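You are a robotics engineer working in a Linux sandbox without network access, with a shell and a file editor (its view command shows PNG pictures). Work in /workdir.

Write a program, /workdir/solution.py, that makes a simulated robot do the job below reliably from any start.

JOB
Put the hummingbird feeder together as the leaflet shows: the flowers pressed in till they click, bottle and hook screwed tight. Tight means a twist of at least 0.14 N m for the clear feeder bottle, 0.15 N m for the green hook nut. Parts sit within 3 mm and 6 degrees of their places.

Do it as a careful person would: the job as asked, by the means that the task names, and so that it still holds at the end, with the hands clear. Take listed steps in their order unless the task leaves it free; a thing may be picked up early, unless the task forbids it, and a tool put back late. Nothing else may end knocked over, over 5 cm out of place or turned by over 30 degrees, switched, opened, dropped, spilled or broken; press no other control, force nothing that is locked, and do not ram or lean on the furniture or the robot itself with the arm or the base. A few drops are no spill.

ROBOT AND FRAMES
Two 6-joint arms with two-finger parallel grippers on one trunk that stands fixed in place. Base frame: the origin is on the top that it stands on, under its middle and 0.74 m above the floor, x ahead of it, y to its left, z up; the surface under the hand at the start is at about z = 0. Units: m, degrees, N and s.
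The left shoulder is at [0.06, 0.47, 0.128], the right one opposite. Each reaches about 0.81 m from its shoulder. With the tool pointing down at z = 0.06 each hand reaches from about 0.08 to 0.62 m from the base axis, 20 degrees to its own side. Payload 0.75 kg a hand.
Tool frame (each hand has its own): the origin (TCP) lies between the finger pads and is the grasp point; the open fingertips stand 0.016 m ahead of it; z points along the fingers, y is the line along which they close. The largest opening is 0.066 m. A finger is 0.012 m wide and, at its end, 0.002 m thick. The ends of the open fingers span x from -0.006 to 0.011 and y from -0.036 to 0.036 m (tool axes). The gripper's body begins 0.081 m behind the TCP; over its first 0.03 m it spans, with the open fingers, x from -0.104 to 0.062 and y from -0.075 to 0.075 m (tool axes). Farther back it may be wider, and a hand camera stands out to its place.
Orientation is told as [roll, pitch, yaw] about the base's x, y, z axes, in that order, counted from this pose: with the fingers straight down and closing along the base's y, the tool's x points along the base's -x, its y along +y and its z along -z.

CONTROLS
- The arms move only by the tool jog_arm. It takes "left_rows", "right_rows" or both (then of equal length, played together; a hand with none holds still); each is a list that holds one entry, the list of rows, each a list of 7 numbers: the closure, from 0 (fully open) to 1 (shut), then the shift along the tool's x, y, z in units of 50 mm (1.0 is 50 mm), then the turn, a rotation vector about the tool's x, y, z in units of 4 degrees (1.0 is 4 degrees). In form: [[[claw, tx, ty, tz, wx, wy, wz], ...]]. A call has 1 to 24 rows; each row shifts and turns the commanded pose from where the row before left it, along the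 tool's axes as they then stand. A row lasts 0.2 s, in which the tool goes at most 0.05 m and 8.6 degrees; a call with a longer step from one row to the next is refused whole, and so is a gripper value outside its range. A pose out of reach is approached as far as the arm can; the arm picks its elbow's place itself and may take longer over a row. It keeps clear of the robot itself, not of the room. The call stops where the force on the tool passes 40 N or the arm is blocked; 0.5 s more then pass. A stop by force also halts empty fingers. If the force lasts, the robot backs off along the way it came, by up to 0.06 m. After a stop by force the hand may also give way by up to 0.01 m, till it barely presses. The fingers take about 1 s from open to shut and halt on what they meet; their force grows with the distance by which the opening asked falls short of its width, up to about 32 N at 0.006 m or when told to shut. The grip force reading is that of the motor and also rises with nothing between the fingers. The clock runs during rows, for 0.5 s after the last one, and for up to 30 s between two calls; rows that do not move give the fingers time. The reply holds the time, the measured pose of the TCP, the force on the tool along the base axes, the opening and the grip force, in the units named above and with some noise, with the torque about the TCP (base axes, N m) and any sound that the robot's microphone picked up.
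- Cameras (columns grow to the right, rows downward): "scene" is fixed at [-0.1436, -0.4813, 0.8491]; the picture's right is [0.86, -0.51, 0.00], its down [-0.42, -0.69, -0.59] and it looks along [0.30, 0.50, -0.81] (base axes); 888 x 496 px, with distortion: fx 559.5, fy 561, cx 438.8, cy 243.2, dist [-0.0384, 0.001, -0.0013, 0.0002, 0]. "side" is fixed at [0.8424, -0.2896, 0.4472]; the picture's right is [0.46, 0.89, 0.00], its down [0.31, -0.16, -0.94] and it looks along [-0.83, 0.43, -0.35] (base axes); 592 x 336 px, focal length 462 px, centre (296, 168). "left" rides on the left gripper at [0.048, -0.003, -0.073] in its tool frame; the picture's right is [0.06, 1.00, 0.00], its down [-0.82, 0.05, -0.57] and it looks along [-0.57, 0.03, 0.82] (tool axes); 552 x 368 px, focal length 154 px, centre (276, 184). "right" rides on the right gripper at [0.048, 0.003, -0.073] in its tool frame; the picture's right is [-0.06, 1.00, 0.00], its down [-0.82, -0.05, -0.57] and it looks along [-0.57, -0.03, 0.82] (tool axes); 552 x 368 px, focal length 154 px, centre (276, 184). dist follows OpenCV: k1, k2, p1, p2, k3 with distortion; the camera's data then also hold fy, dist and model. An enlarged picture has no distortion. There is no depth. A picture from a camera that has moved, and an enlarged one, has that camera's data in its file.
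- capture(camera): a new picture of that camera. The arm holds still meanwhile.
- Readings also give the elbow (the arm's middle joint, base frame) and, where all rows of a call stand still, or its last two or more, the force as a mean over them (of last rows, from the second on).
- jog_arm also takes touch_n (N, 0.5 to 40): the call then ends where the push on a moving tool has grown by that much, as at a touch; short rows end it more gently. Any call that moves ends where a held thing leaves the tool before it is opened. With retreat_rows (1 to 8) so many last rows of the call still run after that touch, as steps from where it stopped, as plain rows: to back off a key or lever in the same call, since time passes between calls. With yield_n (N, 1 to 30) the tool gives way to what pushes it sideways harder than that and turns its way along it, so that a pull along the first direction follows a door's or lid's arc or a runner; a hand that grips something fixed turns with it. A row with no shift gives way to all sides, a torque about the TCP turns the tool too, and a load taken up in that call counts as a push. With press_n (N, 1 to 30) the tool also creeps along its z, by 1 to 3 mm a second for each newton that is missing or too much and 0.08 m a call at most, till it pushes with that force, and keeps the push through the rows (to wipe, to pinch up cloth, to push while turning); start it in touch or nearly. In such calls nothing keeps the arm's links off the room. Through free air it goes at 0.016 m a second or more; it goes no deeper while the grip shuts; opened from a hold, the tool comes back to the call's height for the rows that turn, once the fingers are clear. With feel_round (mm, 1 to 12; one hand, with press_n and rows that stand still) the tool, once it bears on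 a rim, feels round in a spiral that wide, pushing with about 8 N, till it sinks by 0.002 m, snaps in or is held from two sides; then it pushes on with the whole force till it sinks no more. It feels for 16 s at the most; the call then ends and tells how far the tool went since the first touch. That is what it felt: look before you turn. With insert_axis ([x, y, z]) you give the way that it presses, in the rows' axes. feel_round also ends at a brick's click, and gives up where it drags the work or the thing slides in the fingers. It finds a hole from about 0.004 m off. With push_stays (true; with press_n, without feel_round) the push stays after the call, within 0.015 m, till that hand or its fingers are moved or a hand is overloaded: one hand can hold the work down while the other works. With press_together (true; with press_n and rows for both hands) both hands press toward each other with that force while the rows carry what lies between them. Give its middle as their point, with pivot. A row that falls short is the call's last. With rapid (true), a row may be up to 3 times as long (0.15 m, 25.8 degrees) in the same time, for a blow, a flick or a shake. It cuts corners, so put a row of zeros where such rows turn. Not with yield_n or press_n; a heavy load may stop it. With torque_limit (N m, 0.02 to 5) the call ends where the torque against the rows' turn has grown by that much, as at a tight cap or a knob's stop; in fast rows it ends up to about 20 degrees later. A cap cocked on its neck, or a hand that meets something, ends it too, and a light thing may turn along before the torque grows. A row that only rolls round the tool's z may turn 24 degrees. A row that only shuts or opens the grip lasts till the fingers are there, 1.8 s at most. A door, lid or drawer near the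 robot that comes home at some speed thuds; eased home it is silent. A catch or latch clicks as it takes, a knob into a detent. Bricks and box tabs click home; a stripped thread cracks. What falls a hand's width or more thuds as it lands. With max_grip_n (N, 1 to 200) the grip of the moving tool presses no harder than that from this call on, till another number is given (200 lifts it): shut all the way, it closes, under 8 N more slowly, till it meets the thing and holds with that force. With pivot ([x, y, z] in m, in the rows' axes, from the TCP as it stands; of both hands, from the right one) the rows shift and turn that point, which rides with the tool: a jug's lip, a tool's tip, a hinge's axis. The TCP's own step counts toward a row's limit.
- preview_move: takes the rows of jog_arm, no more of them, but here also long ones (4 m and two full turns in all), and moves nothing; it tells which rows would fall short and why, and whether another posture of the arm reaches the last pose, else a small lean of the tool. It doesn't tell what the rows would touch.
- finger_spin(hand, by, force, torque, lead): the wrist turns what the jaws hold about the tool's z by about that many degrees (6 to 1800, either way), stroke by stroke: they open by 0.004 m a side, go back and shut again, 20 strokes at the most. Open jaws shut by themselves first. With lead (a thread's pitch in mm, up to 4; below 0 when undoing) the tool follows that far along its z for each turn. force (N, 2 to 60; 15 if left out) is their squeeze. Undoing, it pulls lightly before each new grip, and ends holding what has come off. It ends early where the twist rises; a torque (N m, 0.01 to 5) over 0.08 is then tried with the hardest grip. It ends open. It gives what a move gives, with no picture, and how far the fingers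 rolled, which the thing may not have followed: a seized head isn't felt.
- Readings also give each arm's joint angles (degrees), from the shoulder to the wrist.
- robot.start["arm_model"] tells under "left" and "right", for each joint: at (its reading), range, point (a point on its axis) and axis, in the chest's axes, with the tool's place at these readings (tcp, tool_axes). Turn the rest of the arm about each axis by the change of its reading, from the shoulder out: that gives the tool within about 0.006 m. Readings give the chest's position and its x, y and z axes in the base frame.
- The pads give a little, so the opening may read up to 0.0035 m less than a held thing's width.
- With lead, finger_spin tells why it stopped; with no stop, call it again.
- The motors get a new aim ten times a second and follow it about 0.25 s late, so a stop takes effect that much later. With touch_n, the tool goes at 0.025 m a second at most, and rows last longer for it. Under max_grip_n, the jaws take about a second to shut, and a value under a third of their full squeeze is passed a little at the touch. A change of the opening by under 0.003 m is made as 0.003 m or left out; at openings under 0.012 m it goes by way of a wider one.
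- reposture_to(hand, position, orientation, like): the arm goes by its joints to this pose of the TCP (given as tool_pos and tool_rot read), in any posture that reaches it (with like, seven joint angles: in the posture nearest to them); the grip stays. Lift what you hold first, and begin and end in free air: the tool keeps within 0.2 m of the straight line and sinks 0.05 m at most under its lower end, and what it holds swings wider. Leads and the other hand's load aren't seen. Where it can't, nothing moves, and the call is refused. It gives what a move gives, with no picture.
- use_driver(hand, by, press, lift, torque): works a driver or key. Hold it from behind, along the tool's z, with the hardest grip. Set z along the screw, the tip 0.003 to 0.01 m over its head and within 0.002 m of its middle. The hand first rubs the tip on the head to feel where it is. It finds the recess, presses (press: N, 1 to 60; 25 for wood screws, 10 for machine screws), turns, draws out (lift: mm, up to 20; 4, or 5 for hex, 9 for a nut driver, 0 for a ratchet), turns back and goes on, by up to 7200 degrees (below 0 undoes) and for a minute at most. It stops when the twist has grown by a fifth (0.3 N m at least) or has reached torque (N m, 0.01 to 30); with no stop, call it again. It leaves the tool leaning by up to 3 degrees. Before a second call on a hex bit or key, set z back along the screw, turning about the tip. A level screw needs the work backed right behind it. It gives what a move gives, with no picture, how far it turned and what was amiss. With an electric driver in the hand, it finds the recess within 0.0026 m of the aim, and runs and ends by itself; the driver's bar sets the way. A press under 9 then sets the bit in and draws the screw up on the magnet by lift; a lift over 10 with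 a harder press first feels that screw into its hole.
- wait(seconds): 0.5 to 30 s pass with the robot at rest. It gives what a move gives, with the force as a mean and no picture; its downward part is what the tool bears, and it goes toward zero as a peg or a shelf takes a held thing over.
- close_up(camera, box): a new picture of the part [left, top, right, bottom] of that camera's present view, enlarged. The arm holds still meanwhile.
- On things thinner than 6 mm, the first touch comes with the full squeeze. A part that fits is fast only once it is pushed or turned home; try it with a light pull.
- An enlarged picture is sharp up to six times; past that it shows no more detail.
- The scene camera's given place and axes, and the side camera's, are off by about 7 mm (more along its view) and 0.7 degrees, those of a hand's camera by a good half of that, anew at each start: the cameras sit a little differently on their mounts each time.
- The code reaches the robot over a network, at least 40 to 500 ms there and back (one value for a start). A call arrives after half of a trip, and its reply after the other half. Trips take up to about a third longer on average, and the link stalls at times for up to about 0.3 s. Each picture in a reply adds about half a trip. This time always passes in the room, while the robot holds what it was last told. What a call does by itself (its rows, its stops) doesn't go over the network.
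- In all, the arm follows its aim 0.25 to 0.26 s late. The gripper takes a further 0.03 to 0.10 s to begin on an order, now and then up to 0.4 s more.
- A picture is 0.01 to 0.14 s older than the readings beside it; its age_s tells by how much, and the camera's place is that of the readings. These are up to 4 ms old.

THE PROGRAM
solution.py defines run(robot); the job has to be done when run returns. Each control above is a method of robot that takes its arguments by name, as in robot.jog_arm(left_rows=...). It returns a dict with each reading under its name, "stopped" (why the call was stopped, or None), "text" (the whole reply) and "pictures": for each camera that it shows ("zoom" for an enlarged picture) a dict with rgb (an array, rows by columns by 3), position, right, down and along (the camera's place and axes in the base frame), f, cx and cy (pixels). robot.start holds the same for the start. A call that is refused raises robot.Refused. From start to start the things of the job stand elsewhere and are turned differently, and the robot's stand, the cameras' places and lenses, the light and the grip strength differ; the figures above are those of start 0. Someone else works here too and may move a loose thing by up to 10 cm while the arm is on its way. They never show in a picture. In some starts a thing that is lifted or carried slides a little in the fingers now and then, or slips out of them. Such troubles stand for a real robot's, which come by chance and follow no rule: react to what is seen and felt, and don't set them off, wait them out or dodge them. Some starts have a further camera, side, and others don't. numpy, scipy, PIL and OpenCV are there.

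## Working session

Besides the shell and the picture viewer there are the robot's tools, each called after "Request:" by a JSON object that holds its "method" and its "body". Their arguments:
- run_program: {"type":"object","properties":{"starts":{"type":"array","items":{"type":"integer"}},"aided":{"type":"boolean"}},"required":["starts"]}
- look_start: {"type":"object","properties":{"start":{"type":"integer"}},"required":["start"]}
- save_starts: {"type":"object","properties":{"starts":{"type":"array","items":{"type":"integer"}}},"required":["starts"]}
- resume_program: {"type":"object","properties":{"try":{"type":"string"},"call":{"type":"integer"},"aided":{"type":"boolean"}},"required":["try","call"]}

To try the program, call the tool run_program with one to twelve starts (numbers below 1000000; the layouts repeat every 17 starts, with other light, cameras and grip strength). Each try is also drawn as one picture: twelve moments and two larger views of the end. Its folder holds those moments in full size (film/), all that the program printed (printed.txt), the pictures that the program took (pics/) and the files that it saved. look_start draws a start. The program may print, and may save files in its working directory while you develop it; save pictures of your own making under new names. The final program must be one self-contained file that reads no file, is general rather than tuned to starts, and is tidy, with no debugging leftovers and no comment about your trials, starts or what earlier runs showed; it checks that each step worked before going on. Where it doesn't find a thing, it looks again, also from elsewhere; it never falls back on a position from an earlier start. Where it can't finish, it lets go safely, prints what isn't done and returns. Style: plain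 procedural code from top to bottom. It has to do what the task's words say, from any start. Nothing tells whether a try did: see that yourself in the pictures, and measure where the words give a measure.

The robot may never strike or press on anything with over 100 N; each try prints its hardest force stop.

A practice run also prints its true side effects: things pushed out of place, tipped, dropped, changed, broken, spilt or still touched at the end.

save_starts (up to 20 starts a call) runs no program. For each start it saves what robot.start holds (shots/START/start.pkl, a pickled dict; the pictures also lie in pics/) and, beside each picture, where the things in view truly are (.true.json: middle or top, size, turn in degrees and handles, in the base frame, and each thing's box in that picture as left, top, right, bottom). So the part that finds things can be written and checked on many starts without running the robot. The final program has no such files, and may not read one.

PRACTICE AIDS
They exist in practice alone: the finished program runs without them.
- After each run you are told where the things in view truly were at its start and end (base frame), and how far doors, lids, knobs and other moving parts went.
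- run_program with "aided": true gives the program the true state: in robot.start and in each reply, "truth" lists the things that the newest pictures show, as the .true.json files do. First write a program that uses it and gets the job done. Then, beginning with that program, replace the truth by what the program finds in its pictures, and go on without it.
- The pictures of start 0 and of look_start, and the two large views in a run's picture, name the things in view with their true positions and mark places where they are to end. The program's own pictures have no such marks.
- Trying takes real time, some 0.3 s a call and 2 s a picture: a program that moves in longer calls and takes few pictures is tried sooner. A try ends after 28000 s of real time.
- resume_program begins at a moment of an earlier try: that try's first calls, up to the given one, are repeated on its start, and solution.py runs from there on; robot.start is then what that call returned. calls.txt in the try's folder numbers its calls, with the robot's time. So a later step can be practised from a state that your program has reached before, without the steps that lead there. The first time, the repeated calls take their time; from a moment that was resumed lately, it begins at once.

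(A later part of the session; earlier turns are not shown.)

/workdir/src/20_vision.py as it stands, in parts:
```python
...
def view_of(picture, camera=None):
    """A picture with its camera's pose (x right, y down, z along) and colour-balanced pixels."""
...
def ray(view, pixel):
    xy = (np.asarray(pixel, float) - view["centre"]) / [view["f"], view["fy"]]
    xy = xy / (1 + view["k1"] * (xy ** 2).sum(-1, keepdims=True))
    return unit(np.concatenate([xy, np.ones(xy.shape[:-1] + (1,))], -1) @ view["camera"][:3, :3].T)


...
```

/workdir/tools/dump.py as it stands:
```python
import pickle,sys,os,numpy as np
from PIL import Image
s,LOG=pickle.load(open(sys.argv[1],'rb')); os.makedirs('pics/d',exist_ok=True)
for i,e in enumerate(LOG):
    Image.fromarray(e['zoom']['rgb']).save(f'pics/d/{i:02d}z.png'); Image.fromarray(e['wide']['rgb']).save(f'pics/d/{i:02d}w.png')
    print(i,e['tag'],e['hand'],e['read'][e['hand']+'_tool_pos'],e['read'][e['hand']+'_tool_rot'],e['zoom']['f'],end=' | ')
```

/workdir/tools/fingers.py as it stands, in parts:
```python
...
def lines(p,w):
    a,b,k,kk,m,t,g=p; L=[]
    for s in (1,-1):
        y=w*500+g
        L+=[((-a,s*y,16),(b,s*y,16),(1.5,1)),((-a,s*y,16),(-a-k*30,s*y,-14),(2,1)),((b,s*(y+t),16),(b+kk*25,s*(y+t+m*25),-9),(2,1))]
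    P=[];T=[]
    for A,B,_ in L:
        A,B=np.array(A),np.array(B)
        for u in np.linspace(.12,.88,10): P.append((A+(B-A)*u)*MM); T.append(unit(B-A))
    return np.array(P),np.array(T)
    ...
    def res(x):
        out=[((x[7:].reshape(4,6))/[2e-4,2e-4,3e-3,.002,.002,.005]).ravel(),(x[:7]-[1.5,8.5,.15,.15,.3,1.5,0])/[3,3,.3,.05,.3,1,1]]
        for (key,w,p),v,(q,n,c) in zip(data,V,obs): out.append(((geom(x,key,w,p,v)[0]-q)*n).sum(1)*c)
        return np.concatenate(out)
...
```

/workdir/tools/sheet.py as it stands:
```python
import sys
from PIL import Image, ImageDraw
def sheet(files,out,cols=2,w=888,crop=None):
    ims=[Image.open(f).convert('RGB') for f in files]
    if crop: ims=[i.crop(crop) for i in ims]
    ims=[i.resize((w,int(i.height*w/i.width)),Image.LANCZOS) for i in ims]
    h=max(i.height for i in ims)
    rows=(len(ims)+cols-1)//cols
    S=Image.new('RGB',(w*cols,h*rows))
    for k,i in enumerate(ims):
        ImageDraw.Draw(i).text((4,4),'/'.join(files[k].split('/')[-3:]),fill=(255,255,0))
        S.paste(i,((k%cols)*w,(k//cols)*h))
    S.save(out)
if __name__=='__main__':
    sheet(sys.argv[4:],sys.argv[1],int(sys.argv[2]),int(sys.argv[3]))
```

View /workdir/pics/a.png

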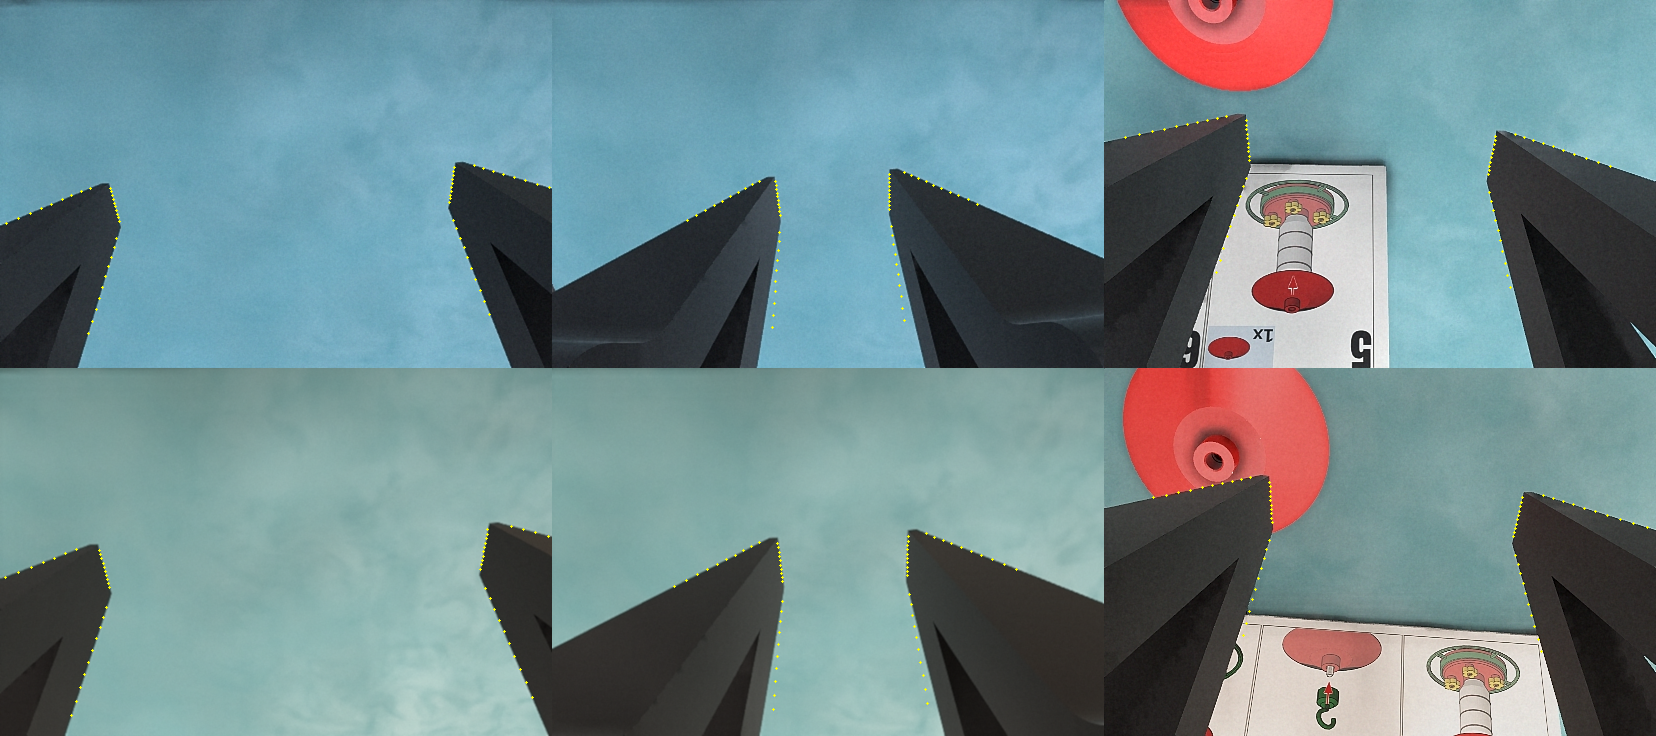

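```bash
cd /workdir && python3 - <<'E'
s=open('tools/fingers.py').read()
s=s.replace("y=w*500+g","y=w*500").replace("(-a-k*30,s*y,-14)","(-a-k*30,s*(y+30*g),-14)").replace("[3,3,.3,.05,.3,1,1]","[3,3,.3,.02,.3,1,1]")
open('tools/fingers.py','w').write(s)
E
python3 tools/fingers.py | tail -5; python3 tools/sheet.py pics/a.png 2 888 shots/0/pics/000_scene.png shots/0/pics/000_side.png shots/6/pics/000_scene.png shots/3/pics/000_scene.png; python3 - <<'E'
import pickle,numpy as np
st=pickle.load(open('/workdir/shots/0/start.pkl','rb'))
for h in ('left','right'):
    m=st['arm_model'][h]; print(h,m['range'],m['at']); print(np.round(m['point'],3).tolist(), m['tcp'])
E
```

```text
3 [1.67 8.44 0.35 0.19 0.45 1.33 0.09] 0.21165074750028492
[[ 0.01 -0.08  0.53  0.01  0.   -0.11]
 [-0.07  0.1  -0.22 -0.03 -0.01  0.2 ]
 [-0.05  0.    2.52 -0.03 -0.01 -0.18]
 [ 0.15  0.12  5.45 -0.    0.01  0.27]]
left [[-175.0, 175.0], [-104.0, 70.0], [0.0, 0.0], [2.0, 178.0], [-175.0, 175.0], [-105.0, 126.0], [-175.0, 175.0]] [55.8, 38.46, 0.0, 34.25, 0.03, 108.4, 55.45]
[[0.06, 0.47, -0.048], [0.06, 0.47, 0.0], [0.06, 0.47, 0.0], [0.191, 0.277, 0.198], [0.298, 0.119, 0.257], [0.352, 0.04, 0.287], [0.351, 0.042, 0.182]] [0.3499, 0.0433, 0.0874]
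right [[-175.0, 175.0], [-104.0, 70.0], [0.0, 0.0], [2.0, 178.0], [-175.0, 175.0], [-105.0, 126.0], [-175.0, 175.0]] [48.95, -3.64, 0.0, 73.19, -0.06, 111.2, 48.84]
[[0.06, -0.47, -0.048], [0.06, -0.47, 0.0], [0.06, -0.47, 0.0], [0.086, -0.44, 0.303], [0.21, -0.298, 0.373], [0.271, -0.228, 0.408], [0.27, -0.229, 0.303]] [0.2696, -0.2297, 0.2083]
```

View /workdir/pics/a.png

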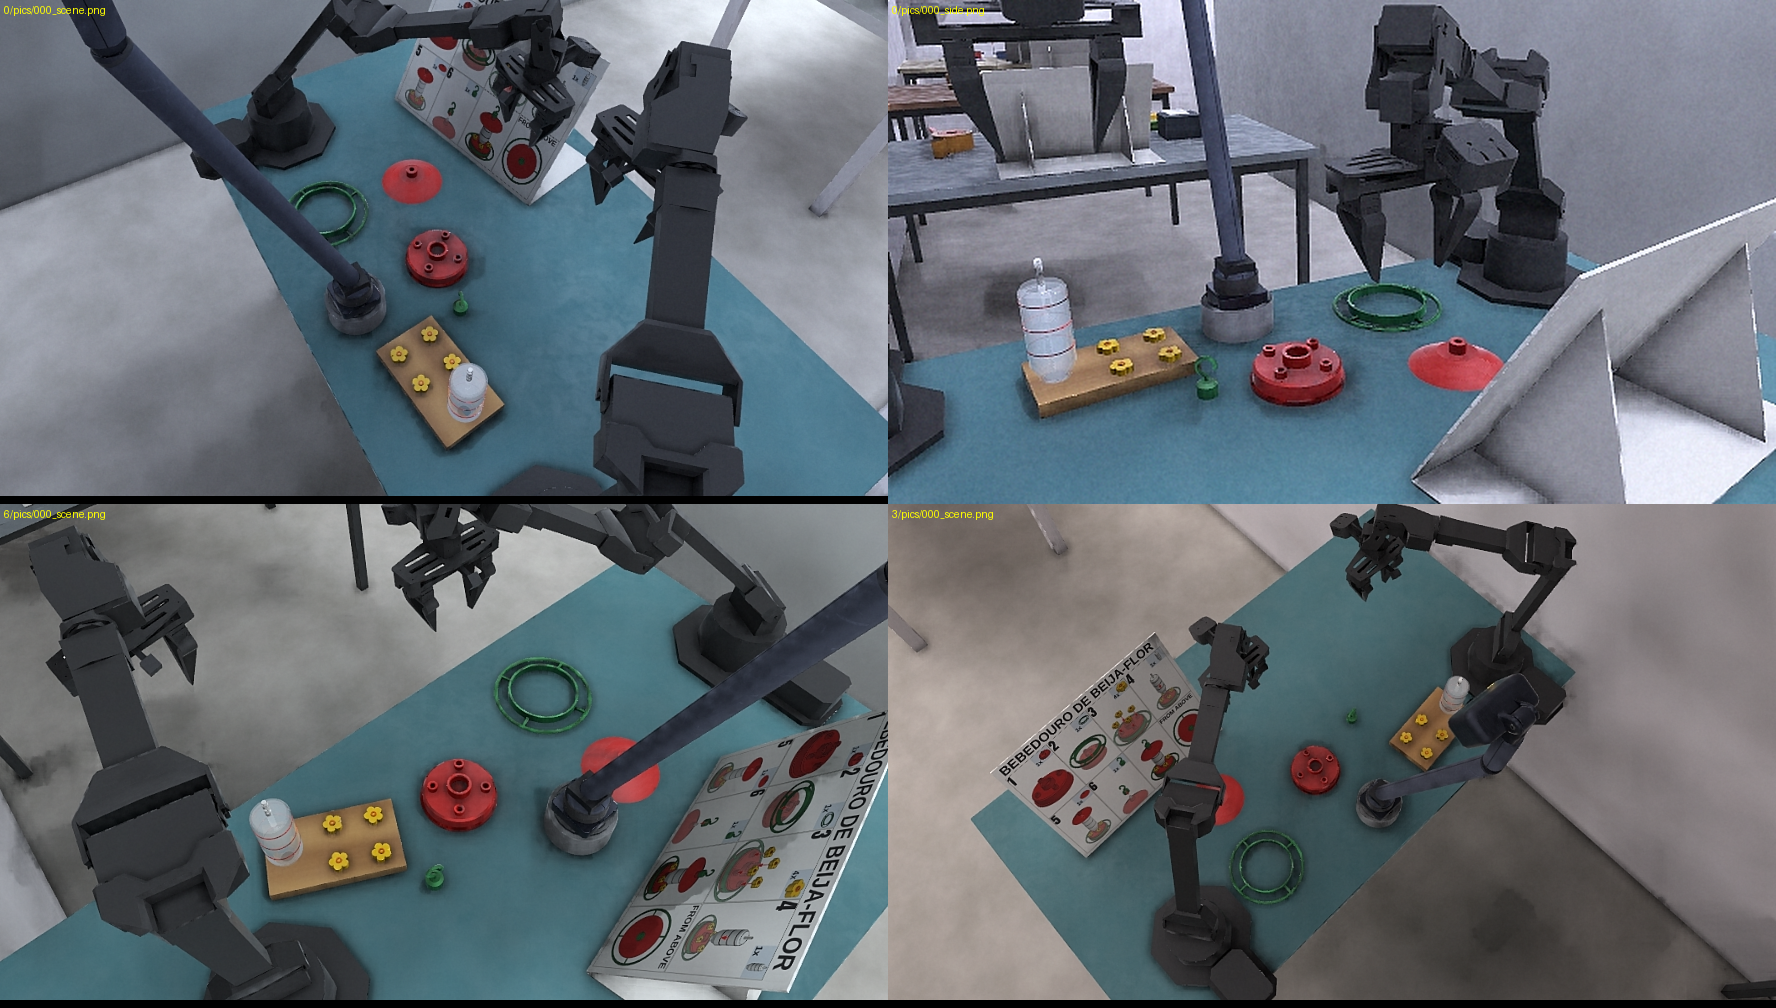

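```bash
cd /workdir
cat > /tmp/f3.py <<'E'
import pickle,json,numpy as np
for f in ('src/00_head.py','src/20_vision.py','src/30_motion.py','tools/models0.py'): exec(open(f).read())
np.set_printoptions(precision=1,suppress=True,linewidth=200)
M=pickle.load(open('tools/mounts.pkl','rb'))
st,LOG,PICS=pickle.load(open(f'runs/007_start2/log.pkl','rb'))
v=view_of(st['pictures']['right'],M[2,'right']); e=v['camera'][:3,3]
pts=np.array([(227,166),(146,206),(111,212),(56,219),(26,239),(12,264)],float); d=ray(v,pts)
print((e+d*((0.014-e[0])/d[:,:1]))*1000)
pts=np.array([(229,181),(186,314),(176,326),(141,367)],float); d=ray(v,pts)
print((e+d*((-0.036-e[1])/d[:,1:2]))*1000)
for s,cam,pts in ((0,'scene',[(345,275),(230,170),(110,55),(325,305),(386,310)]),(0,'side',[(231,170),(218,85),(205,0)]),(3,'scene',[(500,290),(600,255)]),(6,'scene',[(598,284),(860,110)])):
    st=pickle.load(open(f'shots/{s}/start.pkl','rb')); v=view_of(st['pictures'][cam]); e=v['camera'][:3,3]; d=ray(v,np.array(pts,float))
    print(s,cam,e,((e+d*((0-e[1])/d[:,1:2]))*1000).tolist())
E
python3 /tmp/f3.py; python3 tools/dump.py >/dev/null 2>&1; python3 - <<'E'
import pickle
st,L=pickle.load(open('/workdir/runs/006_start0/log.pkl','rb'))
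print([(i,l['tag'],l['hand']) for i,l in enumerate(L)])
E
```

```text
[[ 14.  -28.    2.6]
 [ 14.  -53.3 -28.8]
 [ 14.  -65.8 -31.4]
 [ 14.  -85.7 -34. ]
 [ 14.  -85.4 -43. ]
 [ 14.  -77.3 -51.8]]
[[ -6.9 -36.   19.2]
 [-17.2 -36.  -55.6]
 [-13.6 -36.  -59.8]
 [ -4.8 -36.  -69.6]]
0 scene [-0.1 -0.5  0.8] [[-25.609447128164362, 0.0, 107.95022647050901], [-122.25616550184071, -5.551115123125783e-14, 399.444523177747], [-175.07854723636996, 5.551115123125783e-14, 568.1044372324271], [-69.79573223994277, 0.0, 53.12659498927219], [32.907287137272505, -5.551115123125783e-14, -58.51794140105315]]
0 side [ 0.8 -0.3  0.4] [[-12.207985575296231, 0.0, 106.80010897986503], [-65.82361624875921, 0.0, 274.0658252420306], [-117.87626644074156, 0.0, 436.45548117524464]]
3 scene [-0.2  0.4  1.4] [[-3.557310443047468, 0.0, 58.30352910128589], [-146.25642411936224, 0.0, 536.3227375595845]]
6 scene [-0.2  0.4  0.8] [[1.0607649081588177, 0.0, 112.22820191682126], [-139.8257855378013, 0.0, 524.3456943485902]]
[(0, 'grip', 'right'), (1, 'tips', 'right'), (2, 'grip', 'right'), (3, 'tips', 'right'), (4, 'grip', 'right'), (5, 'dish', 'right'), (6, 'dish', 'right'), (7, 'dish', 'right'), (8, 'dish', 'right'), (9, 'dish', 'right'), (10, 'dish', 'right'), (11, 'dish', 'right'), (12, 'dish', 'right'), (13, 'dish', 'right'), (14, 'dish', 'right'), (15, 'dish', 'right'), (16, 'nut', 'right'), (17, 'nut', 'right'), (18, 'flower', 'right'), (19, 'flower', 'right'), (20, 'bottle', 'right'), (21, 'bottle', 'right'), (22, 'roof', 'left'), (23, 'roof', 'left'), (24, 'ring', 'left'), (25, 'ring', 'left'), (26, 'dish', 'left'), (27, 'dish', 'left'), (28, 'dish', 'left'), (29, 'dish', 'left'), (30, 'dish', 'left'), (31, 'dish', 'left'), (32, 'dish', 'left'), (33, 'dish', 'left'), (34, 'dish', 'left'), (35, 'dish',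 'left'), (36, 'ring', 'left'), (37, 'ring', 'left'), (38, 'roof', 'left'), (39, 'roof', 'left'), (40, 'nut', 'left'), (41, 'nut', 'left'), (42, 'flower', 'left'), (43, 'flower', 'left'), (44, 'bottle', 'left'), (45, 'bottle', 'left')]
```

```bash
cd /workdir && ls pics/d | head -60 | tr '\n' ' '; python3 tools/sheet.py pics/a.png 3 600 pics/d/20z.png pics/d/21z.png pics/d/44z.png pics/d/45z.png pics/d/24z.png pics/d/17z.png
```

```text
00w.png 00z.png 01w.png 01z.png 02w.png 02z.png 03w.png 03z.png 04w.png 04z.png 05w.png 05z.png 06w.png 06z.png 07w.png 07z.png 08w.png 08z.png 09w.png 09z.png 10w.png 10z.png 11w.png 11z.png 12w.png 12z.png 13w.png 13z.png 14w.png 14z.png 15w.png 15z.png 16w.png 16z.png 17w.png 17z.png 18w.png 18z.png 19w.png 19z.png 20w.png 20z.png 21w.png 21z.png 22w.png 22z.png 23w.png 23z.png 24w.png 24z.png 25w.png 25z.png 26w.png 26z.png 27w.png 27z.png 28w.png 28z.png 29w.png 29z.png 
```

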